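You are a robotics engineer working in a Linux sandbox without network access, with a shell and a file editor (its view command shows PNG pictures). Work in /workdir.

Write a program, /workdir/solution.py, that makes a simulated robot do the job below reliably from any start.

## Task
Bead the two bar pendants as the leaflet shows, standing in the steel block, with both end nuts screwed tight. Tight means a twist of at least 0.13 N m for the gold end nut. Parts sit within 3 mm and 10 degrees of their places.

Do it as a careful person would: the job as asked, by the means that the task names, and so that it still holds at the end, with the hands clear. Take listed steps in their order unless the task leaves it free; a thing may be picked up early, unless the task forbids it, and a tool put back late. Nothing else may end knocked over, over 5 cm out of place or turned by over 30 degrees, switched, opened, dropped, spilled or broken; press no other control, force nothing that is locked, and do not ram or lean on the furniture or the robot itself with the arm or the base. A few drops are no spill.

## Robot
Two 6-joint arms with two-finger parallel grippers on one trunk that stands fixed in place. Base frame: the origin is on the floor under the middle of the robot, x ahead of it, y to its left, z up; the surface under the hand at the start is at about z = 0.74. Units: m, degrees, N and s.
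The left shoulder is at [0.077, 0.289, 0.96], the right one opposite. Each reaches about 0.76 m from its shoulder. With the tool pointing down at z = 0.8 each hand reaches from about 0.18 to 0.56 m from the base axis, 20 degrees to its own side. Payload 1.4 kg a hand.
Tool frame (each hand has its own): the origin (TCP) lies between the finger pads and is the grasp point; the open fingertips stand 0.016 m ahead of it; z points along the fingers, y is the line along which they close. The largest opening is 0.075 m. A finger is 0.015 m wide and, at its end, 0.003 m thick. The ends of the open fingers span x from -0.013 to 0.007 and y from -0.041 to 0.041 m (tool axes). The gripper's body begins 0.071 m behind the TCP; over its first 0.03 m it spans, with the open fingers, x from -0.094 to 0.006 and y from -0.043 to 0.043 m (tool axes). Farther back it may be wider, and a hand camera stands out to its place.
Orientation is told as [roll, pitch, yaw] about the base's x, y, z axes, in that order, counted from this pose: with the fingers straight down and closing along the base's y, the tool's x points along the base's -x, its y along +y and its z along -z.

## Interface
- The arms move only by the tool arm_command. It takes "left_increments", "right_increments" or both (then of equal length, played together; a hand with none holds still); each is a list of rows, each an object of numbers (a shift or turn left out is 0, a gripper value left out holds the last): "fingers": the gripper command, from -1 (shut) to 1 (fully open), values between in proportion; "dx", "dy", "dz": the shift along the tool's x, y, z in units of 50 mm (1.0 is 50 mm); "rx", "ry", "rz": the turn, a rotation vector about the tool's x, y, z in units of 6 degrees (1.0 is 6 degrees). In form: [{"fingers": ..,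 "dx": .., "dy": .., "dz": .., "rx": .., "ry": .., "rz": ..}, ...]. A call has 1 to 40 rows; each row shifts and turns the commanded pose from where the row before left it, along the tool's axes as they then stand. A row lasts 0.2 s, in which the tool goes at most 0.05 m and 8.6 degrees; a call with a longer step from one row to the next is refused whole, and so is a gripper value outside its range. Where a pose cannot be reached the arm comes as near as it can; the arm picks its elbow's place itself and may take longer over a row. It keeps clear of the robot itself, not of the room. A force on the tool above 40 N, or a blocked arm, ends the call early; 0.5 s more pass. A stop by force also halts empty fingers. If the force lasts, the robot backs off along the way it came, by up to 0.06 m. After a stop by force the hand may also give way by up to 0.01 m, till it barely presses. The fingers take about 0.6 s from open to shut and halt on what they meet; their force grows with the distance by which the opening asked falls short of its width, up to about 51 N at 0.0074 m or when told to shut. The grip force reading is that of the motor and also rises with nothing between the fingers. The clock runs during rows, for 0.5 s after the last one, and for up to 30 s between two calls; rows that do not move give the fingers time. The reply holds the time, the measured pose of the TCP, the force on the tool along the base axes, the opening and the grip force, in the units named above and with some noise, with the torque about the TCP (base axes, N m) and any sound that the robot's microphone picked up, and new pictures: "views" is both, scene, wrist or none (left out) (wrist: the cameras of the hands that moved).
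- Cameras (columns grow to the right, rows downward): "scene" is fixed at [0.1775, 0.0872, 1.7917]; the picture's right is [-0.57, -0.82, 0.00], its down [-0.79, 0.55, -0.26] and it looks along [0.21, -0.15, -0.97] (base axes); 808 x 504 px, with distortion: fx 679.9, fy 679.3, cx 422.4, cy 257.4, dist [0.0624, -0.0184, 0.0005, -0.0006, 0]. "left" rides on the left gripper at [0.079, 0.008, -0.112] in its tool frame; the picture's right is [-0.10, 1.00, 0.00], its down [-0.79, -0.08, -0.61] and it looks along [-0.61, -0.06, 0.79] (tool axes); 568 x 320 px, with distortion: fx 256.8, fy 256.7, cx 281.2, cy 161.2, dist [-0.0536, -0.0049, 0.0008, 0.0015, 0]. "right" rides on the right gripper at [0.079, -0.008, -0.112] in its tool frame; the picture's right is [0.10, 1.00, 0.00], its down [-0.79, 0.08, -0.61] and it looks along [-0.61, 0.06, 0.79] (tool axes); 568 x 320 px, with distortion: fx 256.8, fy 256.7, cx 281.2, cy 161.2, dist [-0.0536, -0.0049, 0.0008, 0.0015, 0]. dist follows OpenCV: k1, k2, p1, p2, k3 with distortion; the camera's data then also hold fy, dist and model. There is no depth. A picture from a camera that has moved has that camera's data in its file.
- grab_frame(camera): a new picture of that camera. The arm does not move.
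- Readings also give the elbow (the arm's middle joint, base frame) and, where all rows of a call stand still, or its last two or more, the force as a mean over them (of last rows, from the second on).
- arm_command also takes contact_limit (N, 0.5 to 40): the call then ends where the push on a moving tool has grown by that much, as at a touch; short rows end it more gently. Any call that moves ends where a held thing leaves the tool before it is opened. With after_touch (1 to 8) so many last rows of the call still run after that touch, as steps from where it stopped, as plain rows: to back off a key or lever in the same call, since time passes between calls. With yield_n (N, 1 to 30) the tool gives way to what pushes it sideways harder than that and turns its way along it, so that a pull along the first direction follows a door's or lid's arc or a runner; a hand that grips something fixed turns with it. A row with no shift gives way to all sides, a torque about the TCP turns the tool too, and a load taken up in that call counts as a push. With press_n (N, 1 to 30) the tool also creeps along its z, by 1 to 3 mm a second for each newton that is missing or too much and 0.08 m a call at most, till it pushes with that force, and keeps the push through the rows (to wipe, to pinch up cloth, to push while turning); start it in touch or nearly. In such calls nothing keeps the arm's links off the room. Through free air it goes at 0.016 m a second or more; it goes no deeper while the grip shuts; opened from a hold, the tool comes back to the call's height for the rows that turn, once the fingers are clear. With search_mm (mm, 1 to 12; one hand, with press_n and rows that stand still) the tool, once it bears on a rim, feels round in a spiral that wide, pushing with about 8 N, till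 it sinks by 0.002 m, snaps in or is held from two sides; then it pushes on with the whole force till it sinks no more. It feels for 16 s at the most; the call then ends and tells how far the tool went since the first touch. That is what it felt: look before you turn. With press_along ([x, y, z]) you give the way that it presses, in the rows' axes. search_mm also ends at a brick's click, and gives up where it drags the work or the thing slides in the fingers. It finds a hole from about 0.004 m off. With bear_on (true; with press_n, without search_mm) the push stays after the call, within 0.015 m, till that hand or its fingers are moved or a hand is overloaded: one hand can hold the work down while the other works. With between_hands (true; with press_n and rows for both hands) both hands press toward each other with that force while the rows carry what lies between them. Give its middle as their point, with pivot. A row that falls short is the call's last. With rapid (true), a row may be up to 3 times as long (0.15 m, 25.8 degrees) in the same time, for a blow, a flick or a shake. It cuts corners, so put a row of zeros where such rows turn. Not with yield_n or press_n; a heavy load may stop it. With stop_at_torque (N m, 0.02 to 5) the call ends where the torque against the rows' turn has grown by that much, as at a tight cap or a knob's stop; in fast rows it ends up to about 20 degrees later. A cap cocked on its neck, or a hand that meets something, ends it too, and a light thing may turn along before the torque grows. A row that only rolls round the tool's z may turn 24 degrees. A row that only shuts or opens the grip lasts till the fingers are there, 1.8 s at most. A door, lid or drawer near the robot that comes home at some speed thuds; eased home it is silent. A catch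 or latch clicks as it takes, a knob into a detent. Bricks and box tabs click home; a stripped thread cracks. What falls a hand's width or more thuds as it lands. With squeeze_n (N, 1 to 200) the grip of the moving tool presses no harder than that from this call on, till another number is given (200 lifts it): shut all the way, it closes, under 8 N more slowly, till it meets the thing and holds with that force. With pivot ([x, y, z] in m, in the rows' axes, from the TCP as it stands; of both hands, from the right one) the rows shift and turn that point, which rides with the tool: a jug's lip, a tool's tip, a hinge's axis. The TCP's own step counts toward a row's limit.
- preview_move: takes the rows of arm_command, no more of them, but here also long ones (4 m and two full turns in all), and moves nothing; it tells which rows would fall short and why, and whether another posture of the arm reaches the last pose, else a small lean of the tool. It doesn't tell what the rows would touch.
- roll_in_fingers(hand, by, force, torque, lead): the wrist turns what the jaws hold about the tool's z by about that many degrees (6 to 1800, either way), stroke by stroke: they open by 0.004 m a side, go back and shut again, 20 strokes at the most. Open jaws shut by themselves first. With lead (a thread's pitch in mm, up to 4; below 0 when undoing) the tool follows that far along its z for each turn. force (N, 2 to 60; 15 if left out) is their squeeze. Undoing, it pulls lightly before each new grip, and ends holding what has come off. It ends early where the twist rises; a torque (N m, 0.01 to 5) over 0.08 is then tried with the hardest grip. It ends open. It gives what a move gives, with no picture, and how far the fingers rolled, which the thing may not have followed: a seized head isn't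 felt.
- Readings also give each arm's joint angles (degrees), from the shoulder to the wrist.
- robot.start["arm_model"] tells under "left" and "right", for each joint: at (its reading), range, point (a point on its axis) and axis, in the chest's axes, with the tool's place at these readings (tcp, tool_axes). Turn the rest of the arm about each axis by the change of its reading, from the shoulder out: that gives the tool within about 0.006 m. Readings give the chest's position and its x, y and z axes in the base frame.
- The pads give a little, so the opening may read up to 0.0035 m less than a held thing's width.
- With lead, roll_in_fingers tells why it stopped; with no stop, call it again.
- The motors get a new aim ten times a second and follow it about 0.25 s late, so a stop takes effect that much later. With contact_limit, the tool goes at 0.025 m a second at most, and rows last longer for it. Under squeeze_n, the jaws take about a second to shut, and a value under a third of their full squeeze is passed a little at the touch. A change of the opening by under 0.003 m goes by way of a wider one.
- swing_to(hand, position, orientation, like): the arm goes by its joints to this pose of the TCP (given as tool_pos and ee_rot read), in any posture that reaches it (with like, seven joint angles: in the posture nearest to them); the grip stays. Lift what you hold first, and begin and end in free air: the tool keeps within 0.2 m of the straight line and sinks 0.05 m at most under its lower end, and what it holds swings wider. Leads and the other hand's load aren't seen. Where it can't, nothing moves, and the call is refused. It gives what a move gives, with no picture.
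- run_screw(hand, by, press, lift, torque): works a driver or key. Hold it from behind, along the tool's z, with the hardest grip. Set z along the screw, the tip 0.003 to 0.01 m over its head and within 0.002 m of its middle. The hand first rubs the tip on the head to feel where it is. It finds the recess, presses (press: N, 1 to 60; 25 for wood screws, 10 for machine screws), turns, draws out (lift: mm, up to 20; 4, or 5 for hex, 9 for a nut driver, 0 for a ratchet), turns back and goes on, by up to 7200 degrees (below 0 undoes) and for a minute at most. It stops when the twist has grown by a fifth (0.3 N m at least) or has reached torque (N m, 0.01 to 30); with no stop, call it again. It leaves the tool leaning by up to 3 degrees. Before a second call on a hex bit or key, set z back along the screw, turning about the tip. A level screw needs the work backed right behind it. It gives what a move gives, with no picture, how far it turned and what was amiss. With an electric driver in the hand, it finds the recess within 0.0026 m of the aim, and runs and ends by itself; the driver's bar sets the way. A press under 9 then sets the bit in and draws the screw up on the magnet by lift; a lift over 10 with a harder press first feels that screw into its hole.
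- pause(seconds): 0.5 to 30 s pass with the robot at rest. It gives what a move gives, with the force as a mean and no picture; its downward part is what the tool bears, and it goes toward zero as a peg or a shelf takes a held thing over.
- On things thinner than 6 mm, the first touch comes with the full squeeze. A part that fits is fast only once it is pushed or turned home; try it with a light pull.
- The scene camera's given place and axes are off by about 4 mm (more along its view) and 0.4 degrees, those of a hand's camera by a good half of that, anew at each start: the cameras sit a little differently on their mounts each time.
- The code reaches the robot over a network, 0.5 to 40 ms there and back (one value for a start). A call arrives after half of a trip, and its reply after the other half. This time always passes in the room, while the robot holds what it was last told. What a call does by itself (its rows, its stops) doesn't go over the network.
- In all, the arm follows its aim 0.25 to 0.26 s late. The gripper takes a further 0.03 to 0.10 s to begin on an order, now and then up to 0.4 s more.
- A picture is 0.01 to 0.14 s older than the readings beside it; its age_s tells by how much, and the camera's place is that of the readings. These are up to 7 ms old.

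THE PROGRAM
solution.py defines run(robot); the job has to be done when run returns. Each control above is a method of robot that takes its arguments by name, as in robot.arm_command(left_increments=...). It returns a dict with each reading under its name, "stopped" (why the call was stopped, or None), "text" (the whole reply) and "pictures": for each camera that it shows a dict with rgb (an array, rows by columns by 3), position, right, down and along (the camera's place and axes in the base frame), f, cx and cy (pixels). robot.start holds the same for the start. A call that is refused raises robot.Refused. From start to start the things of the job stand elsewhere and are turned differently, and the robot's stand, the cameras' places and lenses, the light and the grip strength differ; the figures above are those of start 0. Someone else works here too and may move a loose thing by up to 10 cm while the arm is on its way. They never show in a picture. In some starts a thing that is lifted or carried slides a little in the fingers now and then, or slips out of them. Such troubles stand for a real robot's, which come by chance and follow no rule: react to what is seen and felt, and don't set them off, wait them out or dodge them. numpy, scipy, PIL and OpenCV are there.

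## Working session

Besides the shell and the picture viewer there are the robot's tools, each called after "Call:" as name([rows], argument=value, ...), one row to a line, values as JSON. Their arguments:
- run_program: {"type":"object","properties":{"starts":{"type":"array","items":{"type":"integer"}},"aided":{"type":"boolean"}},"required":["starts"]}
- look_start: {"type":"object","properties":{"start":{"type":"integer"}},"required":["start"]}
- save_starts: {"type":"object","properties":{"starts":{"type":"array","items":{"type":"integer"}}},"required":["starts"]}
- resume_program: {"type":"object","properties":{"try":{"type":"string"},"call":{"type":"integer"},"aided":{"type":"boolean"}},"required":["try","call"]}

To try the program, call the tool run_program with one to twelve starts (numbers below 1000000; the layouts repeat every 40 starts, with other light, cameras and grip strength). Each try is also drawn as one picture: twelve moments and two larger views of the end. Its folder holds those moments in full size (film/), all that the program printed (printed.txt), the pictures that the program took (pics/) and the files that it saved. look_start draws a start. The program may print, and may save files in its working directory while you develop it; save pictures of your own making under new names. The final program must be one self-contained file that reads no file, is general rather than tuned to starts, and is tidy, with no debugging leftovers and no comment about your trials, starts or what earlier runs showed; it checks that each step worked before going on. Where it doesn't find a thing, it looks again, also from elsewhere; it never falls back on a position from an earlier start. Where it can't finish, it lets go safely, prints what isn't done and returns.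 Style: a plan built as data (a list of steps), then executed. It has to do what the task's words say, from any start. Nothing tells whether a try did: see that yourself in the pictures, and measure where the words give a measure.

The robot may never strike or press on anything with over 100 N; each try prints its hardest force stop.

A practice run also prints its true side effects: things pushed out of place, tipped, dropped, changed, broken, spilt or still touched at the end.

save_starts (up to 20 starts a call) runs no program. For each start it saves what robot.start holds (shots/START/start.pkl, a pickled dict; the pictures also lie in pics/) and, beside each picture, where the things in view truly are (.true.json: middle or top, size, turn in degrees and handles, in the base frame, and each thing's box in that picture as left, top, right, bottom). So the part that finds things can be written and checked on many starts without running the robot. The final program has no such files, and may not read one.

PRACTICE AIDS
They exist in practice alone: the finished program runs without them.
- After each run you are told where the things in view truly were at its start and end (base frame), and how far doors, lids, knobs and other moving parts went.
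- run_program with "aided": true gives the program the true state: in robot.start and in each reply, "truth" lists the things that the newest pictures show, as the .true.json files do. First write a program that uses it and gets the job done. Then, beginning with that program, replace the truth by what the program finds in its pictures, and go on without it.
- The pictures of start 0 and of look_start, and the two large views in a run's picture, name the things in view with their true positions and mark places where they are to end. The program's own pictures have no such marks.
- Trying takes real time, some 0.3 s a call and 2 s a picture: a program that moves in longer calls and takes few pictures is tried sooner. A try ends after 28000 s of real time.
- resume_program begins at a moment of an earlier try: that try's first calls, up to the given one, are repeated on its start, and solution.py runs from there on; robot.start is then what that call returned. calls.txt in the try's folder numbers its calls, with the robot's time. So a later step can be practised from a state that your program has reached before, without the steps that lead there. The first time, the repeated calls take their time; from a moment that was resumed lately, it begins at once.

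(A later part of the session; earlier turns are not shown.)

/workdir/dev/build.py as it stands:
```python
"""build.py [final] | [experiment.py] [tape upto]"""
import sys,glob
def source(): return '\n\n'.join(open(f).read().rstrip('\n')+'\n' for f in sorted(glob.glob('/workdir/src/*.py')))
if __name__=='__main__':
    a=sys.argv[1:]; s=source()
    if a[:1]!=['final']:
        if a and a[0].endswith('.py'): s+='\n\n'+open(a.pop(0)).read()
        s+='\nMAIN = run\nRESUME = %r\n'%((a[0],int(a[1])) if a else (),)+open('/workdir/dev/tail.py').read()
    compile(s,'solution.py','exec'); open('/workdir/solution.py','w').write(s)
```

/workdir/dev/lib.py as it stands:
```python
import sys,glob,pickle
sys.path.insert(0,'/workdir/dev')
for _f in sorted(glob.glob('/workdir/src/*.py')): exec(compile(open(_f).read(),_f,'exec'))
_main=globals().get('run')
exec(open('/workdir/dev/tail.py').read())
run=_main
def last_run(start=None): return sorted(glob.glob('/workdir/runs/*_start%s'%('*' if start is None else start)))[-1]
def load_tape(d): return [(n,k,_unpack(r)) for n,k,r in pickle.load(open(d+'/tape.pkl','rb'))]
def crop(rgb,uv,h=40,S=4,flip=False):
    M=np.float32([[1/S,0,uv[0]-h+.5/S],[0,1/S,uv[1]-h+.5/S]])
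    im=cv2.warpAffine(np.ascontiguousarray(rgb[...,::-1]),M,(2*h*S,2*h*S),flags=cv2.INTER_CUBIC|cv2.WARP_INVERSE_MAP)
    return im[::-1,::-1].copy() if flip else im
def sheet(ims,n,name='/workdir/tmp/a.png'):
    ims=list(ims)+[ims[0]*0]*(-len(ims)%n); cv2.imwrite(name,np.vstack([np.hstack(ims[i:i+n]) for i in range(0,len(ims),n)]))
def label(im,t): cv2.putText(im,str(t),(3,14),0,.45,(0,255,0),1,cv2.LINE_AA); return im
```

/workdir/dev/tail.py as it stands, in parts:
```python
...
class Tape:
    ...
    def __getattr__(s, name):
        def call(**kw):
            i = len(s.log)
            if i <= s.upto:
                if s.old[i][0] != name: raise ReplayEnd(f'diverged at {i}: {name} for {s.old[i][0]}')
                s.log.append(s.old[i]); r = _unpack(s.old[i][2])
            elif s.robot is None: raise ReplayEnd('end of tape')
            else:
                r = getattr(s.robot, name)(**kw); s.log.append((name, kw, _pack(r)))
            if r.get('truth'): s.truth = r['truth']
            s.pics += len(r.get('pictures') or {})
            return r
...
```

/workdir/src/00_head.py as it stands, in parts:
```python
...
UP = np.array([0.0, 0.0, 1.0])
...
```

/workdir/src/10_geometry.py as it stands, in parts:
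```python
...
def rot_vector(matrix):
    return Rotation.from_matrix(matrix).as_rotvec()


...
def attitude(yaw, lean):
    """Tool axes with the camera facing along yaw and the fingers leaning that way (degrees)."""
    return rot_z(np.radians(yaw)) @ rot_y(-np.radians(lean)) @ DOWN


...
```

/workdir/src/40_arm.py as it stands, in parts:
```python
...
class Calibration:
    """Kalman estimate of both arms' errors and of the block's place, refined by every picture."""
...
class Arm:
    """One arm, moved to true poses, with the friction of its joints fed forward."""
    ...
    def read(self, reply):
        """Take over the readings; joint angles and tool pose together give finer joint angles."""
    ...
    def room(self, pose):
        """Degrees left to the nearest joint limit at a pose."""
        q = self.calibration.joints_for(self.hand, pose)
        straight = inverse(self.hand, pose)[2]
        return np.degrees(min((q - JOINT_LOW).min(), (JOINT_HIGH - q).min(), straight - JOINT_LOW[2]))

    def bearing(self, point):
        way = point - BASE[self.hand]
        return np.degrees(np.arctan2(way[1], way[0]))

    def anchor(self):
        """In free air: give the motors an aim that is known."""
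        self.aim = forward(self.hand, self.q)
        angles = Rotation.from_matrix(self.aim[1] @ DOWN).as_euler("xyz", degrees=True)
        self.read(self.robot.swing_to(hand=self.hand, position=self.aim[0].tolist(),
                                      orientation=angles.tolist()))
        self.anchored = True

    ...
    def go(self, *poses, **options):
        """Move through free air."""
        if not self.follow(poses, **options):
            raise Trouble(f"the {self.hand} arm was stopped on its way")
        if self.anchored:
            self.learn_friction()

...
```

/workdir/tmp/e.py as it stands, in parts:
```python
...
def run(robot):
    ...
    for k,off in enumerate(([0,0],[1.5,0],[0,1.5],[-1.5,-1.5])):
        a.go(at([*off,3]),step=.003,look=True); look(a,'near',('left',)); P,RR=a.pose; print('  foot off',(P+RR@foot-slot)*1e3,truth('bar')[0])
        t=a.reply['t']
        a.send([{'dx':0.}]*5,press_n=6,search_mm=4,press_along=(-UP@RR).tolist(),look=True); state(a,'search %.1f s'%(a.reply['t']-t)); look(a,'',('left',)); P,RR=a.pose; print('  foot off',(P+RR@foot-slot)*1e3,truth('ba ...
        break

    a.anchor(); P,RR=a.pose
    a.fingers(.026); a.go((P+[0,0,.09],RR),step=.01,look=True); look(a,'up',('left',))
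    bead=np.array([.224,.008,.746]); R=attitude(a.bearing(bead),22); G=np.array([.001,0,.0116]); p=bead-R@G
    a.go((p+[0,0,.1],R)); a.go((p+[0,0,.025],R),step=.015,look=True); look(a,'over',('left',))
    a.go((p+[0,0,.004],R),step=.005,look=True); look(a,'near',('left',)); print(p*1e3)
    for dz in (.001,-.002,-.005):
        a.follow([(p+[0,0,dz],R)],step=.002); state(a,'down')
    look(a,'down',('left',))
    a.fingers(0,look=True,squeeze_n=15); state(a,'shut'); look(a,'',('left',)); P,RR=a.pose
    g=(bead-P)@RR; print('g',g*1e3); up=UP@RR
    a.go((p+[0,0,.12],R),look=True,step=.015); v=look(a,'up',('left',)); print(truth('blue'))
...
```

Call:
resume_program(try="008_start2", call=43, aided=true)

```text
start 2: the program ran to its end; ended at 122 s after 5 calls; force stops 0; side effects: none; picture: runs/009_start2/film.png
truly, at the start (base frame, m): gold pendant bar middle [0.425, -0.17, 0.79], turned -90.0 degrees; red bead middle [0.222, 0.21, 0.746], turned 48.0 degrees; white bead middle [0.465, 0.211, 0.756], turned 78.0 degrees; black bead middle [0.48, 0.259, 0.756], turned -34.0 degrees; white bead middle [0.535, -0.05, 0.746], turned 58.0 degrees; gold pendant bar middle [0.425, -0.23, 0.79], turned -90.0 degrees; green bead middle [0.41, 0.3, 0.756], turned 91.0 degrees; blue bead middle [0.224, 0.008, 0.746], turned 118.0 degrees; yellow bead middle [0.22, 0.109, 0.746], turned -153.0 degrees; blue bead middle [0.506, 0.09, 0.746], turned 83.0 degrees; gold end nut middle [0.377, -0.091, 0.758], turned -172.0 degrees; gold end nut middle [0.387, -0.307, 0.758], turned 113.0 degrees; purple bead middle [0.32, 0.222, 0.756], turned -90.0 degrees; pink bead middle [0.375, 0.27, 0.756], turned -90.0 degrees; steel beading block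 middle [0.385, 0.0, 0.763], turned -90.0 degrees; grey beading board middle [0.375, 0.0, 0.752], turned -90.0 degrees
truly, at the end (base frame, m): gold pendant bar middle [0.386, -0.034, 0.802], turned -90.0 degrees; white bead middle [0.465, 0.211, 0.756], turned 78.0 degrees; black bead middle [0.48, 0.259, 0.756], turned -34.0 degrees; white bead middle [0.535, -0.05, 0.746], turned 58.0 degrees; gold pendant bar middle [0.425, -0.23, 0.79], turned -90.0 degrees; green bead middle [0.41, 0.3, 0.756], turned 91.0 degrees; blue bead middle [0.224, 0.008, 0.746], turned 118.0 degrees; yellow bead middle [0.22, 0.109, 0.746], turned -153.0 degrees; blue bead middle [0.506, 0.09, 0.746], turned 83.0 degrees; gold end nut middle [0.377, -0.091, 0.758], turned -172.0 degrees; gold end nut middle [0.387, -0.307, 0.758], turned 113.0 degrees; grey beading board middle [0.375, 0.0, 0.752], turned -90.0 degrees; steel beading block middle [0.385, 0.0, 0.763], turned -90.0 degrees; purple bead middle [0.32, 0.222, 0.756], turned -90.0 degrees; pink bead middle [0.375, 0.27, 0.756], turned -90.0 degrees; yellow polishing cloth middle [0.54, 0.527, 0.757]
 783.07] jump [-0.75  0.07  0.09] [0.01 0.07 0.07] op 29.8
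34 shut pos [ 422.53 -171.39  783.08] F [-0.2, 0.5, 4.4] M [0.0, 0.07, 0.01] op 12.9 30.4 
34  r True 396/414 pos [ 422.81 -171.69  783.07] jump [ 0.28 -0.3  -0.  ] [-0.02 -0.03 -0.06] op 12.9
35 lift pos [ 422.41 -170.79  783.13] F [-2.1, 0.7, 5.4] M [-0.09, -0.07, 0.02] op 12.9 31.2 
36 lift pos [ 422.   -171.04  785.43] F [-0.9, 0.0, -1.3] M [-0.03, -0.04, 0.0] op 12.9 30.2 
37 lift pos [ 421.74 -171.25  793.7 ] F [-0.2, 0.8, -1.6] M [0.02, -0.01, -0.01] op 12.9 30.7 
38 lift pos [ 421.08 -171.48  808.24] F [-0.4, 0.3, -1.3] M [0.01, -0.03, 0.01] op 12.9 30.8 
39 up r True 296/316 pos [ 423.   -172.71  880.39] jump [0.89 0.36 0.81] [ 0.17 -0.14 -0.08] op 12.9
[{'name': 'gold pendant bar', 'centre': [0.426, -0.172, 0.888], 'size': [0.014, 0.014, 0.076], 'yaw': -90.0, 'tilt': 1, 'foot_top_z': [0.85, 0.925]}, {'name': 'gold pendant bar', 'centre': [0.425, -0.23, 0.79], 'size': [0.014, 0.014, 0.076], 'yaw': -90.0, 'tilt': 0, 'foot_top_z': [0.752, 0.828]}]
foot [ 9.25  0.07 29.78]
41 over r True 386/405 pos [381.64 -37.55 817.51] jump [-0.11 -0.96 -1.03] [-0.13  0.08  0.04] op 13.2
42 near r True 394/401 pos [382.8  -36.34 810.54] jump [ 0.08 -0.3  -0.17] [-0.05  0.01  0.05] op 13.2
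  foot off [ 0.19 -0.53  3.46] {'name': 'gold pendant bar', 'centre': [0.386, -0.035, 0.818], 'size': [0.014, 0.014, 0.076], 'yaw': -90.0, 'tilt': 0, 'foot_top_z': [0.78, 0.856]}
43 search 18.5 s pos [383.08 -36.32 793.63] F [-2.1, -1.0, 7.4] M [-0.12, 0.07, -0.05] op 13.2 30.7  the right tool went since the first touch: [-0.0002, 0.0002, -0.0001]
43  r True 369/383 pos [382.65 -35.79 793.95] jump [-0.43  0.53  0.32] [-0.05 -0.07  0.22] op 13.2
  foot off [  0.7    0.5  -13.06] {'name': 'gold pendant bar', 'centre': [0.385, -0.035, 0.802], 'size': [0.014, 0.014, 0.076], 'yaw': -90.0, 'tilt': 1, 'foot_top_z': [0.764, 0.84]} [0.385, 0.0, 0.763]
46 up r True 280/293 pos [383.38 -37.54 884.64] jump [-0.21 -0.11  0.3 ] [ 0.07  0.02 -0.14] op 26.1
Traceback (most recent call last):
  File "solution.py", line 835, in run
    MAIN(TAPE)
    ~~~~^^^^^^
  File "solution.py", line 767, in run
    a.go((p+[0,0,.1],R)); a.go((p+[0,0,.025],R),step=.015,look=True); look(a,'over',('left',))
                          ~~~~^^^^^^^^^^^^^^^^^^^^^^^^^^^^^^^^^^^^^^
  File "solution.py", line 687, in go
    raise Trouble(f"the {self.hand} arm was stopped on its way")
<run_path>.Trouble: the right arm was stopped on its way

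calls 48 pictures 32
```

```bash
cd /workdir; cat > dev/strip.py <<'E'
"""strip.py run from [to] [h S n dy]: crops around the fingertips"""
import sys
exec(open('/workdir/dev/lib.py').read())
a=sys.argv[1:]; d=a[0] if '/' in a[0] else sorted(glob.glob('/workdir/runs/'+a[0]+'*'))[-1]
v=[int(x) for x in a[1:]]; v+= [0,9999,36,4,5,0][len(v):]
T=load_tape(d); ims=[]
for i,(n,k,r) in enumerate(T):
    if v[0]<=i<=v[1] and r.get('pictures'):
        for h,p in r['pictures'].items():
            if h=='scene': continue
            ims.append(label(crop(p['rgb'],(280,125-v[5]),v[2],v[3],True) if v[2] else np.ascontiguousarray(p['rgb'][::-1,::-1,::-1]),f'{i} {h[0]}'))
sheet(ims,v[4])
E
python3 dev/strip.py 009 44
```

```text
(no output)
```

View /workdir/tmp/a.png

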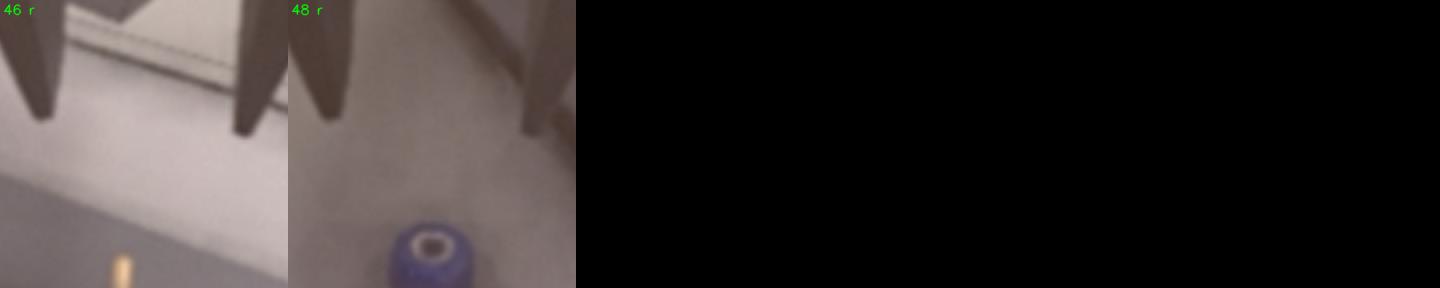

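```bash
cd /workdir && python3 - <<'E'
exec(open('dev/lib.py').read())
T=load_tape('runs/009_start2')
print(T[48][2]['text']); print(T[48][1]); print(T[47][2]['right_joint angles'])
E
python3 dev/strip.py 009 48 48 0 1 1
```

```text
t: 122.1
left_tool_pos: [0.2242, 0.4288, 0.9711]
left_ee_rot: [1.3, -6.3, 35.8]
left_force: [-0.1, -0.7, -0.4]
left_moment: [0.02, -0.01, 0.05]
left_opening: 0.0298
left_grip_force: 0.1
left_joint angles: [-37.0, -10.1, 0.0, 115.0, 68.8, 91.1, -1.1]
left_elbow: [0.0411, 0.2833, 1.2219]
right_tool_pos: [0.2206, 0.0102, 0.7994]
right_ee_rot: [-1.0, -22.0, 62.7]
right_force: [0.2, -0.5, 1.0]
right_moment: [-0.03, 0.03, -0.02]
right_opening: 0.0261
right_grip_force: 0.1
right_joint angles: [63.1, 20.5, 0.0, 125.2, 12.3, 91.2, 0.4]
right_elbow: [0.1099, -0.1985, 1.2045]
right hand out of reach, approached as far as the arm can: row 6 (row 6: the arm would meet the robot's body; short by 0.015 m and 0.0 degrees)
right joints allow a turn about the tool's z of: [120.0, -30.0]
chest position: [0.0001, -0.0001, 0.9599]
chest axes: [[1.0, 0.0, 0.0], [0.0, 1.0, 0.0], [0.0, 0.0, 1.0]]
{'right_increments': [{'dx': 0.09528540948606913, 'dy': -0.029773701996947906, 'dz': 0.0789973936170963, 'rx': 0.08738912848197915, 'ry': 0.19168973238151352, 'rz': 0.08303376490731278}, {'dx': 0.14654110143918062, 'dy': 0.013731785860785136, 'dz': 0.31316166486923847, 'rx': -0.0020782814542858125, 'ry': 0.04918871697440197, 'rz': 0.03555735828766734}, {'dx': 0.10791419890665291, 'dy': 0.03994876452248541, 'dz': 0.2794306138614495, 'rx': -0.044870441511453134, 'ry': -0.004880428788115837, 'rz': -0.01727619665987423}, {'dx': 0.10827478366095167, 'dy': 0.0195093044846794, 'dz': 0.2796203424977882, 'rx': -0.03504124254479014, 'ry': -0.0042914251840984385, 'rz': 0.007526451586208477},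 {'dx': 0.10854445298958623, 'dy': 0.0075690243709596325, 'dz': 0.279478651484738, 'rx': -0.003973045439287991, 'ry': -0.00444326010475156, 'rz': 0.007517097786729053}, {'dx': 0.10887596117072942, 'dy': 0.007323245088249809, 'dz': 0.2792370358965185, 'rx': -0.003869814075644053, 'ry': -0.0043099605005633285, 'rz': 0.007515587255686071}, {'dx': 0.0}], 'views': 'wrist'}
[62.9, 12.4, 0.0, 119.6, 26.1, 91.3, 0.0]
```

View /workdir/runs/009_start2/film.png

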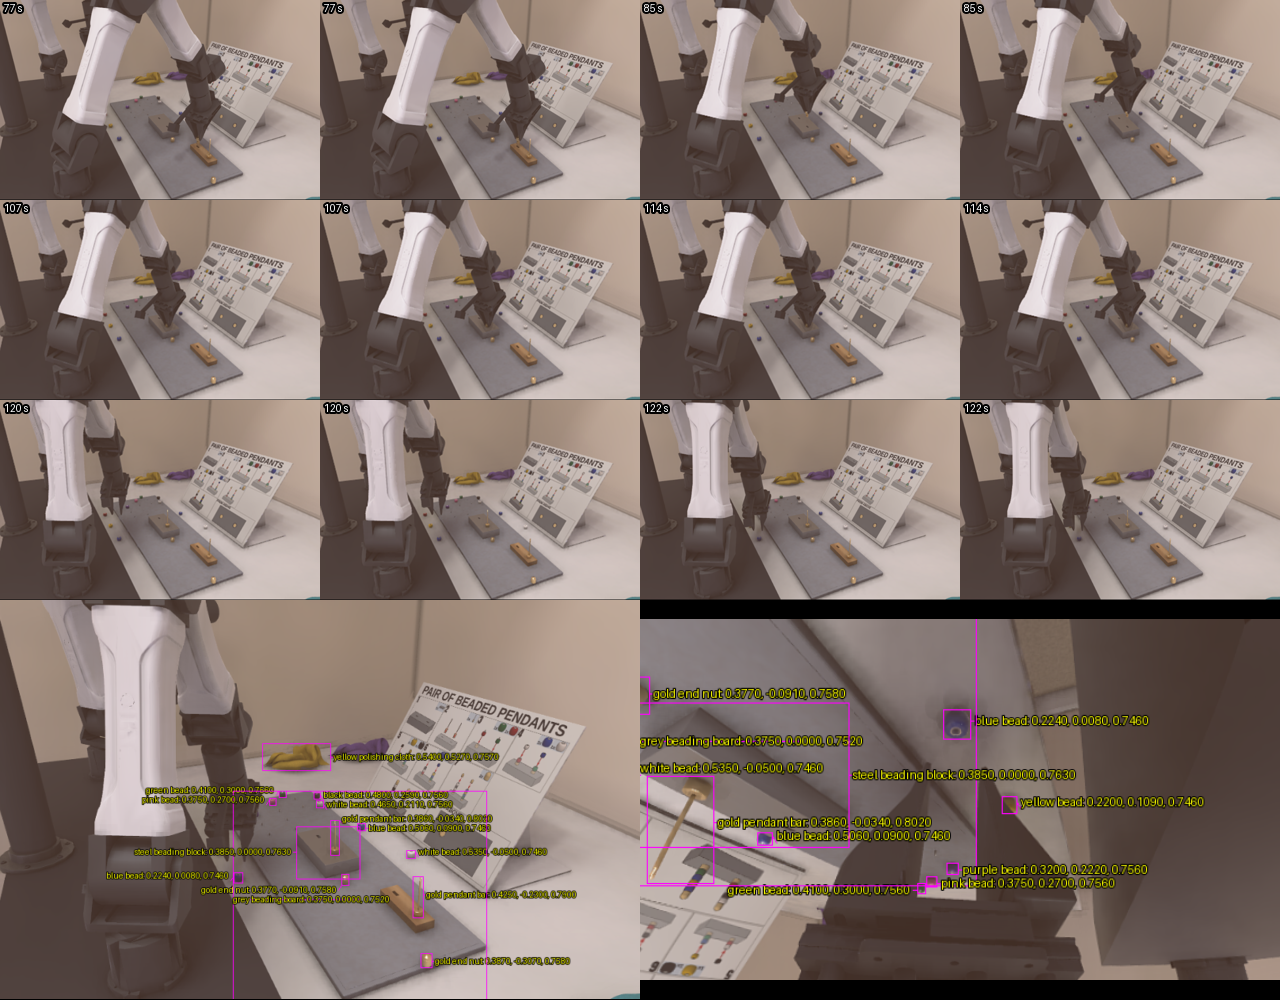

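```bash
cd /workdir && cat > exp/e7.py <<'E'
def run(robot):
    import time,pickle
    cal=Calibration(np.zeros(3),np.zeros(3)); a=Arm(robot,'right',cal); l=Arm(robot,'left',cal)
    l.anchor(); l.go((np.array([.22,.5,.97]),attitude(50,5))); a.anchor()
    def row(A,Bp):
        v=np.r_[(Bp[0]-A[0])@A[1]/.05,np.degrees(rot_vector(A[1].T@Bp[1]))/6]
        return dict(zip(("dx","dy","dz","rx","ry","rz"),v.tolist()))
    rng=np.random.default_rng(0); out=[]; t=time.time()
    while len(out)<260:
        p=np.array([rng.uniform(.17,.31),rng.uniform(-.46,.15),rng.uniform(.755,.8)]); R=attitude(a.bearing(p)+rng.uniform(-100,100),rng.uniform(-10,35))
        ps=[(p+[0,0,.2],R),(p,R)]
        if min(a.room(x) for x in ps)<3: continue
        r=robot.robot.preview_move(right_increments=[row(a.aim,ps[0]),row(*ps)])
        out.append((p,R,r['text']))
        if len(out)<5: print(r)
    print(time.time()-t); pickle.dump(out,open('prev.pkl','wb'))
E
python3 dev/build.py exp/e7.py
```

```text
(no output)
```

Call:
run_program(starts=[2], aided=true)

```text
start 2: the program ran to its end; ended at 16 s after 263 calls; force stops 0; side effects: none; picture: runs/010_start2/film.png
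truly, at the start (base frame, m): gold pendant bar middle [0.425, -0.17, 0.79], turned -90.0 degrees; red bead middle [0.222, 0.21, 0.746], turned 48.0 degrees; white bead middle [0.465, 0.211, 0.756], turned 78.0 degrees; black bead middle [0.48, 0.259, 0.756], turned -34.0 degrees; white bead middle [0.535, -0.05, 0.746], turned 58.0 degrees; gold pendant bar middle [0.425, -0.23, 0.79], turned -90.0 degrees; green bead middle [0.41, 0.3, 0.756], turned 91.0 degrees; blue bead middle [0.224, 0.008, 0.746], turned 118.0 degrees; yellow bead middle [0.22, 0.109, 0.746], turned -153.0 degrees; blue bead middle [0.506, 0.09, 0.746], turned 83.0 degrees; gold end nut middle [0.377, -0.091, 0.758], turned -172.0 degrees; gold end nut middle [0.387, -0.307, 0.758], turned 113.0 degrees; purple bead middle [0.32, 0.222, 0.756], turned -90.0 degrees; pink bead middle [0.375, 0.27, 0.756], turned -90.0 degrees; steel beading block middle [0.385, 0.0, 0.763], turned -90.0 degrees; grey beading board middle [0.375, 0.0, 0.752], turned -90.0 degrees
truly, at the end (base frame, m): gold pendant bar middle [0.425, -0.17, 0.79], turned -90.0 degrees; red bead middle [0.222, 0.21, 0.746], turned 48.0 degrees; white bead middle [0.465, 0.211, 0.756], turned 78.0 degrees; black bead middle [0.48, 0.259, 0.756], turned -34.0 degrees; white bead middle [0.535, -0.05, 0.746], turned 58.0 degrees; gold pendant bar middle [0.425, -0.23, 0.79], turned -90.0 degrees; green bead middle [0.41, 0.3, 0.756], turned 91.0 degrees; blue bead middle [0.224, 0.008, 0.746], turned 118.0 degrees; yellow bead middle [0.22, 0.109, 0.746], turned -153.0 degrees; blue bead middle [0.506, 0.09, 0.746], turned 83.0 degrees; gold end nut middle [0.377, -0.091, 0.758], turned -172.0 degrees; gold end nut middle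 [0.387, -0.307, 0.758], turned 113.0 degrees; steel beading block middle [0.385, 0.0, 0.763], turned -90.0 degrees; grey beading board middle [0.375, 0.0, 0.752], turned -90.0 degrees; pink bead middle [0.375, 0.27, 0.756], turned -90.0 degrees; purple bead middle [0.32, 0.222, 0.756], turned -90.0 degrees
6 m and 0.0 degrees; no clear posture reaches the last pose from here; it does with the tool turned by [4.0, 14.0, 2.0] degrees about the base axes)", 'truth': [{'name': 'gold pendant bar', 'centre': [0.425, -0.17, 0.79], 'size': [0.014, 0.014, 0.076], 'yaw': -90.0, 'tilt': 0, 'foot_top_z': [0.752, 0.828]}, {'name': 'red bead', 'centre': [0.222, 0.21, 0.746], 'size': [0.015, 0.015, 0.012], 'yaw': 48.0, 'tilt': 0, 'foot_top_z': [0.74, 0.752]}, {'name': 'white bead', 'centre': [0.465, 0.211, 0.756], 'size': [0.015, 0.015, 0.012], 'yaw': 78.0, 'tilt': 0, 'foot_top_z': [0.75, 0.762]}, {'name': 'black bead', 'centre': [0.48, 0.259, 0.756], 'size': [0.015, 0.015, 0.012], 'yaw': -34.0, 'tilt': 0, 'foot_top_z': [0.75, 0.762]}, {'name': 'white bead', 'centre': [0.535, -0.05, 0.746], 'size': [0.015, 0.015, 0.012], 'yaw': 58.0, 'tilt': 0, 'foot_top_z': [0.74, 0.752]}, {'name': 'gold pendant bar', 'centre': [0.425, -0.23, 0.79], 'size': [0.014, 0.014, 0.076], 'yaw': -90.0, 'tilt': 0, 'foot_top_z': [0.752, 0.828]}, {'name': 'green bead', 'centre': [0.41, 0.3, 0.756], 'size': [0.015, 0.015, 0.012], 'yaw': 91.0, 'tilt': 0, 'foot_top_z': [0.75, 0.762]}, {'name': 'blue bead', 'centre': [0.224, 0.008, 0.746], 'size': [0.015, 0.015, 0.012], 'yaw': 118.0, 'tilt': 0, 'foot_top_z': [0.74, 0.752]}, {'name': 'yellow bead', 'centre': [0.22, 0.109, 0.746], 'size': [0.015, 0.015, 0.012], 'yaw': -153.0, 'tilt': 0, 'foot_top_z': [0.74, 0.752]}, {'name': 'blue bead', 'centre': [0.506, 0.09, 0.746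], 'size': [0.015, 0.015, 0.012], 'yaw': 83.0, 'tilt': 0, 'foot_top_z': [0.74, 0.752]}, {'name': 'gold end nut', 'centre': [0.377, -0.091, 0.758], 'size': [0.013, 0.013, 0.016], 'yaw': -172.0, 'tilt': 0, 'foot_top_z': [0.75, 0.766]}, {'name': 'gold end nut', 'centre': [0.387, -0.307, 0.758], 'size': [0.013, 0.013, 0.016], 'yaw': 113.0, 'tilt': 0, 'foot_top_z': [0.75, 0.766]}, {'name': 'steel beading block', 'centre': [0.385, 0.0, 0.763], 'size': [0.13, 0.064, 0.026], 'yaw': -90.0, 'tilt': 0, 'foot_top_z': [0.75, 0.776]}, {'name': 'grey beading board', 'centre': [0.375, 0.0, 0.752], 'size': [0.62, 0.22, 0.024], 'yaw': -90.0, 'tilt': 0, 'foot_top_z': [0.74, 0.764]}, {'name': 'pink bead', 'centre': [0.375, 0.27, 0.756], 'size': [0.015, 0.015, 0.012], 'yaw': -90.0, 'tilt': 0, 'foot_top_z': [0.75, 0.762]}, {'name': 'purple bead', 'centre': [0.32, 0.222, 0.756], 'size': [0.015, 0.015, 0.012], 'yaw': -90.0, 'tilt': 0, 'foot_top_z': [0.75, 0.762]}], 'pictures': {}}
81.04849553108215
calls 3 pictures 0
```

```bash
cd /workdir && python3 - <<'E'
exec(open('dev/lib.py').read())
import re,collections
O=pickle.load(open('runs/010_start2/prev.pkl','rb'))
print(collections.Counter(re.sub(r'-?\d+\.?\d*','#',t)[:230] for p,R,t in O).most_common(8))
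bad=np.array(["robot's body" in t for p,R,t in O]); print(bad.mean())
import matplotlib; matplotlib.use('Agg'); import matplotlib.pyplot as plt
fig,ax=plt.subplots(1,3,figsize=(15,5))
cam=np.array([p+R@[.085,-.008,-.125] for p,R,t in O]); body=np.array([p+R@[-.044,0,-.11] for p,R,t in O])
for k,(u,v) in enumerate(((cam[:,0],cam[:,2]),(cam[:,0],cam[:,1]),(cam[:,0],body[:,0]))):
    ax[k].scatter(u,v,c=np.where(bad,'r','g'),s=12); ax[k].grid()
plt.tight_layout(); plt.savefig('tmp/a.png',dpi=80)
E
```

```text
[('every row is in reach', 136), ("right hand would fall short: row # (row #: the arm would meet the robot's body; short by # m and # degrees; no clear posture reaches the last pose from here; it does with the tool turned by [#, #, #] degrees about the base axes)", 84), ("right hand would fall short: row # (row #: the arm would meet the robot's body; short by # m and # degrees; no clear posture reaches the last pose from here)", 36), ("right hand would fall short: row # (row #: the arm would meet the robot's body; short by # m and # degrees; another posture of the arm reaches the last pose)", 3), ('right hand would fall short: row #, # (row #: joint # at its end (# is at the shoulder); short by # m and # degrees; no clear posture reaches the last pose from here; it does with the tool turned by [#, #, #] degrees about the bas', 1)]
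0.47307692307692306Traceback (most recent call last):
  File "<stdin>", line 6, in <module>
ModuleNotFoundError: No module named 'matplotlib'
```

View /workdir/tmp/a.png

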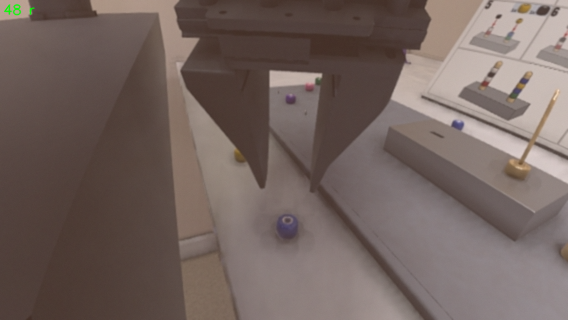

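```bash
cd /workdir && cat >> dev/lib.py <<'E'
def scatter(x,y,cols=None,size=420,title=''):
    x=np.array(x,float);y=np.array(y,float); im=np.full((size,size,3),255,np.uint8)
    def sc(v): lo,hi=v.min(),v.max(); hi+=1e-9; return lo,hi,40+(v-lo)/(hi-lo)*(size-55)
    a,b,u=sc(x); c,d,w=sc(y)
    for t in np.linspace(0,1,5):
        k=int(40+t*(size-55)); cv2.line(im,(k,0),(k,size),(225,)*3); cv2.line(im,(0,size-k),(size,size-k),(225,)*3)
        cv2.putText(im,'%.3g'%(a+t*(b-a)),(k-18,size-8),0,.35,(0,0,0)); cv2.putText(im,'%.3g'%(c+t*(d-c)),(0,size-k),0,.35,(0,0,0))
    for i in range(len(x)): cv2.circle(im,(int(u[i]),size-int(w[i])),3,(0,0,0) if cols is None else tuple(int(t) for t in cols[i]),-1)
    cv2.putText(im,title,(50,12),0,.45,(0,0,0)); return im
E
python3 - <<'E'
exec(open('dev/lib.py').read())
import re
from scipy.optimize import least_squares
O=pickle.load(open('runs/010_start2/prev.pkl','rb'))
bad=np.array(["robot's body" in t for p,R,t in O])
short=np.array([float(re.search(r'short by ([\d.]+) m',t)[1]) if b else 0 for (p,R,t),b in zip(O,bad)])
P=np.array([p for p,R,t in O])+short[:,None]*UP; R=np.array([R for p,R,t in O])
cam=P+R@[.085,-.008,-.125]; body=P+R@[-.044,0,-.11]
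col=[(0,0,255) if b else (0,160,0) for b in bad]
sheet([scatter(cam[:,0],cam[:,2],col,title='cam x z'),scatter(cam[:,0],cam[:,1],col,title='cam x y'),scatter(cam[:,0],body[:,0],col,title='cam x body x')],3)
E
```

```text
(no output)
```

View /workdir/tmp/a.png

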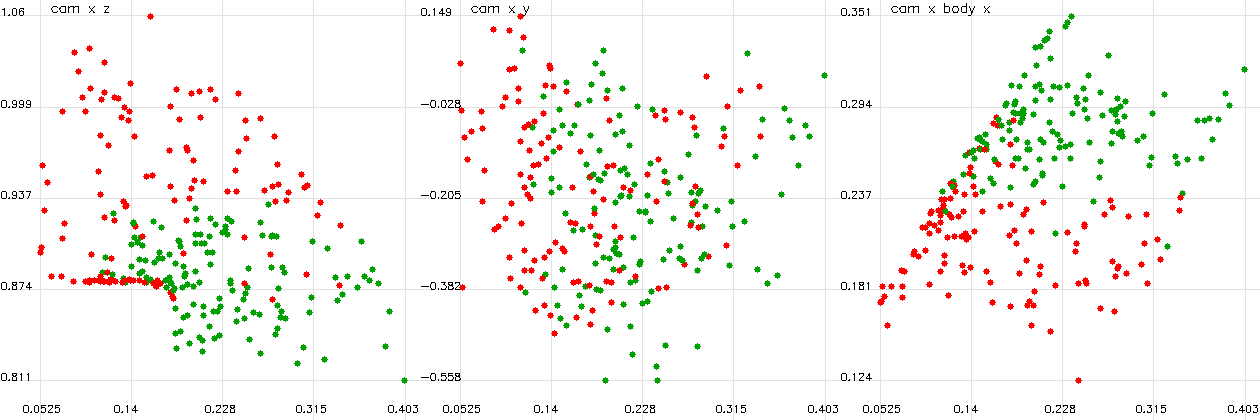

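```bash
cd /workdir && python3 - <<'E'
exec(open('dev/lib.py').read())
import re
from scipy.optimize import least_squares
O=pickle.load(open('runs/010_start2/prev.pkl','rb'))
bad=np.array(["robot's body" in t for p,R,t in O])
short=np.array([float(re.search(r'short by ([\d.]+) m',t)[1]) if b else 0 for (p,R,t),b in zip(O,bad)])
P=np.array([p for p,R,t in O])+short[:,None]*UP; R=np.array([R for p,R,t in O])
def dist(c,xb,zb): return np.hypot(np.maximum(c[...,0]-xb,0),np.maximum(c[...,2]-zb,0))+np.minimum(np.maximum(c[...,0]-xb,c[...,2]-zb),0)
def model(v,parts=False):
    xb,zb=v[:2]
    cam=dist(P+R@[v[2],-.008,v[3]],xb,zb)-v[4]
    t=np.linspace(0,1,12)[:,None]; line=np.array([v[5],0,v[6]])*(1-t)+t*np.array([-.044,0,-.166])
    body=dist(P[:,None]+np.einsum('nij,kj->nki',R,line),xb,zb).min(1)-v[7]
    fin=dist(P,xb,zb)-v[8]
    return np.array([cam,body,fin]) if parts else np.minimum(np.minimum(cam,body),fin)
def res(v): d=model(v); return np.where(bad,d,np.minimum(d,0))
best=None; rng=np.random.default_rng(0)
for k in range(30):
    r=least_squares(res,np.array([.145,.85,.085,-.125,.03,-.04,-.07,.09,.03])+rng.normal(0,.01,9),loss='soft_l1',f_scale=.001)
    if best is None or r.cost<best.cost: best=r
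print(best.x*1e3,np.percentile(abs(res(best.x)[bad]),[50,80,95,100])*1e3,np.bincount(model(best.x,True).argmin(0)[bad]), (res(best.x)[~bad]*1e3).min())
e=res(best.x); 
for i in np.argsort(-abs(e))[:8]: print(bad[i],e[i]*1e3,P[i]*1e3,short[i],model(best.x,True)[:,i]*1e3)
E
```

```text
[ 272.79  946.18   94.37 -101.99  -91.32  -39.57  -77.05  -44.48  -68.7 ] [ 1.68  8.41 46.62 79.63] [25 32 66] -19.960209394937895
True 79.63460159680584 [ 216.8  -212.59  957.11] 0.163 [144.01 141.94  79.63]
True 72.22903528775663 [ 180.55 -228.51  949.71] 0.18 [159.73 133.82  72.23]
True 63.408133942150656 [ 193.94 -221.08  940.89] 0.152 [157.07 124.29  63.41]
True 55.48239387791769 [ 193.39 -218.71  932.96] 0.137 [150.08 116.24  55.48]
True 54.814755284994064 [ 254.94 -343.13  932.29] 0.172 [126.16 117.2   54.81]
True 53.27025222836239 [ 177.3  -324.15  930.75] 0.172 [184.79 102.85  53.27]
True 47.92945940413722 [ 191.48 -322.35  925.41] 0.15 [135.71 109.49  47.93]
True 34.87431670684842 [ 228.92 -229.19  912.35] 0.152 [125.2   96.17  34.87]
```

```bash
cd /workdir && python3 - <<'E'
exec(open('dev/lib.py').read())
import re
from scipy.optimize import least_squares
O=pickle.load(open('runs/010_start2/prev.pkl','rb'))
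bad=np.array(["robot's body" in t for p,R,t in O])
short=np.array([float(re.search(r'short by ([\d.]+) m',t)[1]) if b else 0 for (p,R,t),b in zip(O,bad)])
P=np.array([p for p,R,t in O])+short[:,None]*UP; R=np.array([R for p,R,t in O])
cam=P+R@[.085,-.008,-.125]; W=P+R@[-.044,0,-.166]; body=P+R@[-.044,0,-.11]
iscam=bad&(cam[:,2]<.884)&(cam[:,0]<.185)
col=[(255,0,0) if c else (0,0,255) if b else (0,160,0) for b,c in zip(bad,iscam)]
k=~iscam; col=np.array(col)[k]
near=np.hypot(W[:,0]-.06,W[:,1]+.3)
sheet([scatter(body[k,0],body[k,2],col,title='body x z'),scatter(W[k,0],W[k,1],col,title='wrist x y'),scatter(near[k],W[k,2],col,title='wrist r z')],3)
E
```

```text
(no output)
```

View /workdir/tmp/a.png

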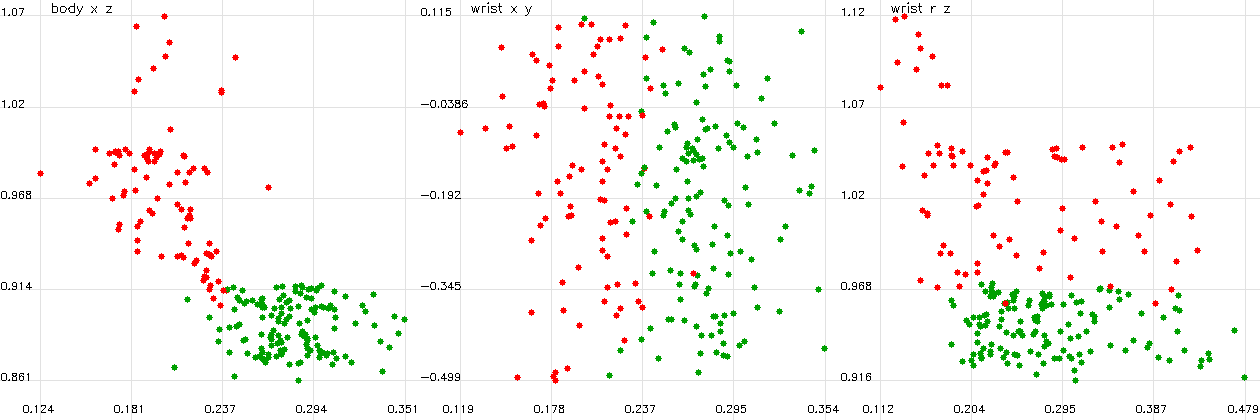

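```bash
cd /workdir
sed -i 's/bead=np.array(\[.224,.008,.746\])/bead=np.array([.535,-.05,.746])/; s/truth(.blue.)/truth("white")/' exp/e6.py; cat exp/common.py exp/e6.py > tmp/e.py; python3 dev/build.py tmp/e.py /workdir/runs/008_start2/tape.pkl 43
sed -i 's/^        def call(\*\*kw):/        def call(**kw):\n            if len(s.log) == s.upto + 1 and s.upto: print("-" * 3000 + "\\nlive")/' dev/tail.py
python3 - <<'E'
s=open('/workdir/dev/tail.py').read()
s=s.replace('''            if len(s.log) == s.upto + 1 and s.upto: print("-" * 3000 + "\\nlive")\n''','')
s=s.replace("def run(robot):","""_print = print


def print(*a, **k):
    if globals().get('TAPE') is None or TAPE.n >= TAPE.upto or TAPE.robot is None: _print(*a, **k)


def run(robot):""")
open('/workdir/dev/tail.py','w').write(s)
E
python3 dev/build.py tmp/e.py /workdir/runs/008_start2/tape.pkl 43
```

```text
(no output)
```

Call:
resume_program(try="008_start2", call=43, aided=true)

```text
start 2: the program ran to its end; ended at 136 s after 13 calls; force stops 0; side effects: bead is still touched; picture: runs/011_start2/film.png
truly, at the start (base frame, m): gold pendant bar middle [0.425, -0.17, 0.79], turned -90.0 degrees; red bead middle [0.222, 0.21, 0.746], turned 48.0 degrees; white bead middle [0.465, 0.211, 0.756], turned 78.0 degrees; black bead middle [0.48, 0.259, 0.756], turned -34.0 degrees; white bead middle [0.535, -0.05, 0.746], turned 58.0 degrees; gold pendant bar middle [0.425, -0.23, 0.79], turned -90.0 degrees; green bead middle [0.41, 0.3, 0.756], turned 91.0 degrees; blue bead middle [0.224, 0.008, 0.746], turned 118.0 degrees; yellow bead middle [0.22, 0.109, 0.746], turned -153.0 degrees; blue bead middle [0.506, 0.09, 0.746], turned 83.0 degrees; gold end nut middle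 [0.377, -0.091, 0.758], turned -172.0 degrees; gold end nut middle [0.387, -0.307, 0.758], turned 113.0 degrees; purple bead middle [0.32, 0.222, 0.756], turned -90.0 degrees; pink bead middle [0.375, 0.27, 0.756], turned -90.0 degrees; steel beading block middle [0.385, 0.0, 0.763], turned -90.0 degrees; grey beading board middle [0.375, 0.0, 0.752], turned -90.0 degrees
truly, at the end (base frame, m): gold pendant bar middle [0.386, -0.034, 0.802], turned -90.0 degrees; red bead middle [0.222, 0.21, 0.746], turned 48.0 degrees; white bead middle [0.465, 0.211, 0.756], turned 78.0 degrees; black bead middle [0.48, 0.259, 0.756], turned -34.0 degrees; white bead middle [0.385, -0.032, 0.873], turned 64.0 degrees; gold pendant bar middle [0.425, -0.23, 0.79], turned -90.0 degrees; green bead middle [0.41, 0.3, 0.756], turned 91.0 degrees; blue bead middle [0.224, 0.008, 0.746], turned 118.0 degrees; yellow bead middle [0.22, 0.109, 0.746], turned -153.0 degrees; blue bead middle [0.506, 0.09, 0.746], turned 83.0 degrees; gold end nut middle [0.377, -0.091, 0.758], turned -172.0 degrees; gold end nut middle [0.387, -0.307, 0.758], turned 113.0 degrees; steel beading block middle [0.385, 0.0, 0.763], turned -90.0 degrees; grey beading board middle [0.375, 0.0, 0.752], turned -90.0 degrees; leaflet middle [0.666, 0.0, 0.873], turned -90.0 degrees; purple bead middle [0.32, 0.222, 0.756], turned -90.0 degrees
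43 search 18.5 s pos [383.08 -36.32 793.63] F [-2.1, -1.0, 7.4] M [-0.12, 0.07, -0.05] op 13.2 30.7  the right tool went since the first touch: [-0.0002, 0.0002, -0.0001]
43  r True 369/383 pos [382.65 -35.79 793.95] jump [-0.43  0.53  0.32] [-0.05 -0.07  0.22] op 13.2
  foot off [  0.7    0.5  -13.06] {'name': 'gold pendant bar', 'centre': [0.385, -0.035, 0.802], 'size': [0.014, 0.014, 0.076], 'yaw': -90.0, 'tilt': 1, 'foot_top_z': [0.764, 0.84]} [0.385, 0.0, 0.763]
46 up r True 275/293 pos [383.07 -37.46 884.51] jump [-0.12 -0.23  0.3 ] [ 0.08  0.03 -0.2 ] op 26.0
48 over r True 60/107 pos [532.97 -52.56 783.6 ] jump [ 0.95 -0.67 -0.69] [ 0.35  0.34 -0.37] op 26.0
49 near r False 61/116 pos [531.44 -51.11 762.75] jump [-0.16  0.2  -0.01] [-0.08 -0.04  0.07] op 26.0
[531.98 -51.59 757.13]
50 down pos [533.14 -51.26 760.92] F [-1.3, 0.2, 0.8] M [0.01, 0.03, -0.02] op 26.0 0.1 
51 down pos [533.62 -50.86 756.67] F [-3.5, -1.9, 2.2] M [0.02, -0.03, 0.01] op 26.0 0.0 
52 down pos [533.37 -50.54 756.36] F [-1.2, -2.2, 3.1] M [0.07, 0.03, 0.01] op 26.0 0.1 
53 down r False 52/113 pos [533.3  -50.45 756.36] jump [-0.06  0.08 -0.  ] [-0.03 -0.01  0.03] op 26.0
54 shut pos [533.75 -49.75 756.34] F [1.1, -1.7, 4.3] M [-0.01, 0.06, -0.03] op 13.5 10.6 
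54  r False 51/111 pos [533.73 -49.72 756.34] jump [-0.02  0.03 -0.  ] [-0.01 -0.    0.01] op 13.5
g [ 3.07 -0.85  9.93]
55 up r True 56/72 pos [531.09 -51.51 874.23] jump [-0.38  0.76  1.16] [-0.01 -0.19  0.21] op 13.5
[{'name': 'white bead', 'centre': [0.465, 0.211, 0.756], 'size': [0.015, 0.015, 0.012], 'yaw': 78.0, 'tilt': 0, 'foot_top_z': [0.75, 0.762]}, {'name': 'white bead', 'centre': [0.532, -0.051, 0.862], 'size': [0.015, 0.015, 0.012], 'yaw': 53.0, 'tilt': 1, 'foot_top_z': [0.856, 0.868]}]
56 high r True 242/259 pos [384.06 -32.29 885.91] jump [-0.54 -0.18 -0.24] [-0.11  0.02  0.05] op 13.5
calls 56 pictures 37
```

```bash
cd /workdir; python3 dev/strip.py 011 44
```

```text
(no output)
```

View /workdir/tmp/a.png

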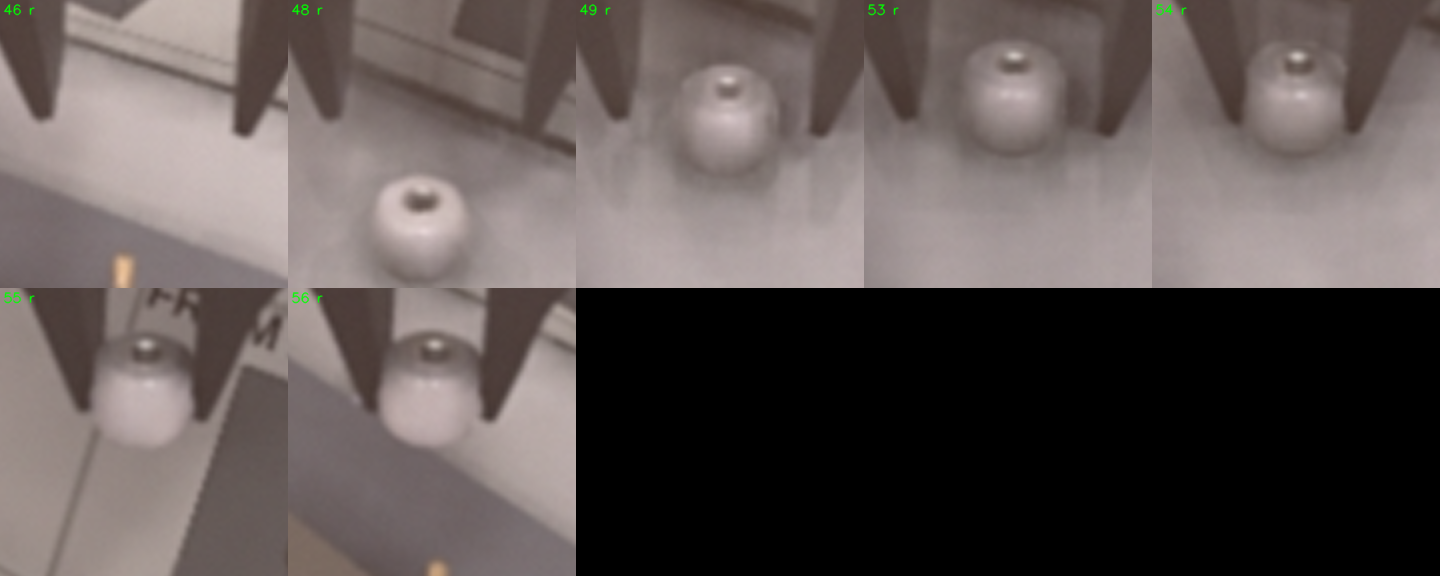

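```bash
cd /workdir && python3 - <<'E'
exec(open('dev/lib.py').read())
T=load_tape('runs/011_start2')
ims=[]
for i,uv in ((48,(279,104)),(53,(278,136)),(56,(279,135))):
    rgb=T[i][2]['pictures']['right']['rgb']
    im=crop(rgb,uv,20,10,True).astype(float); im=(im-im.min())/(im.max()-im.min())*255
    ims.append(im.astype(np.uint8))
T=load_tape('runs/009_start2')
im=crop(T[48][2]['pictures']['right']['rgb'],(280,93),20,10,True).astype(float); im=(im-im.min())/(im.max()-im.min())*255; ims.append(im.astype(np.uint8))
for i,uv in ((39,(567-163,319-294)),(40,(567-336,319-309))):
    im=crop(T[i][2]['pictures']['right']['rgb'],uv,20,10,True); ims.append(im)
sheet(ims,3)
E
```

```text
Traceback (most recent call last):
  File "<stdin>", line 11, in <module>
KeyError: 'right'
```

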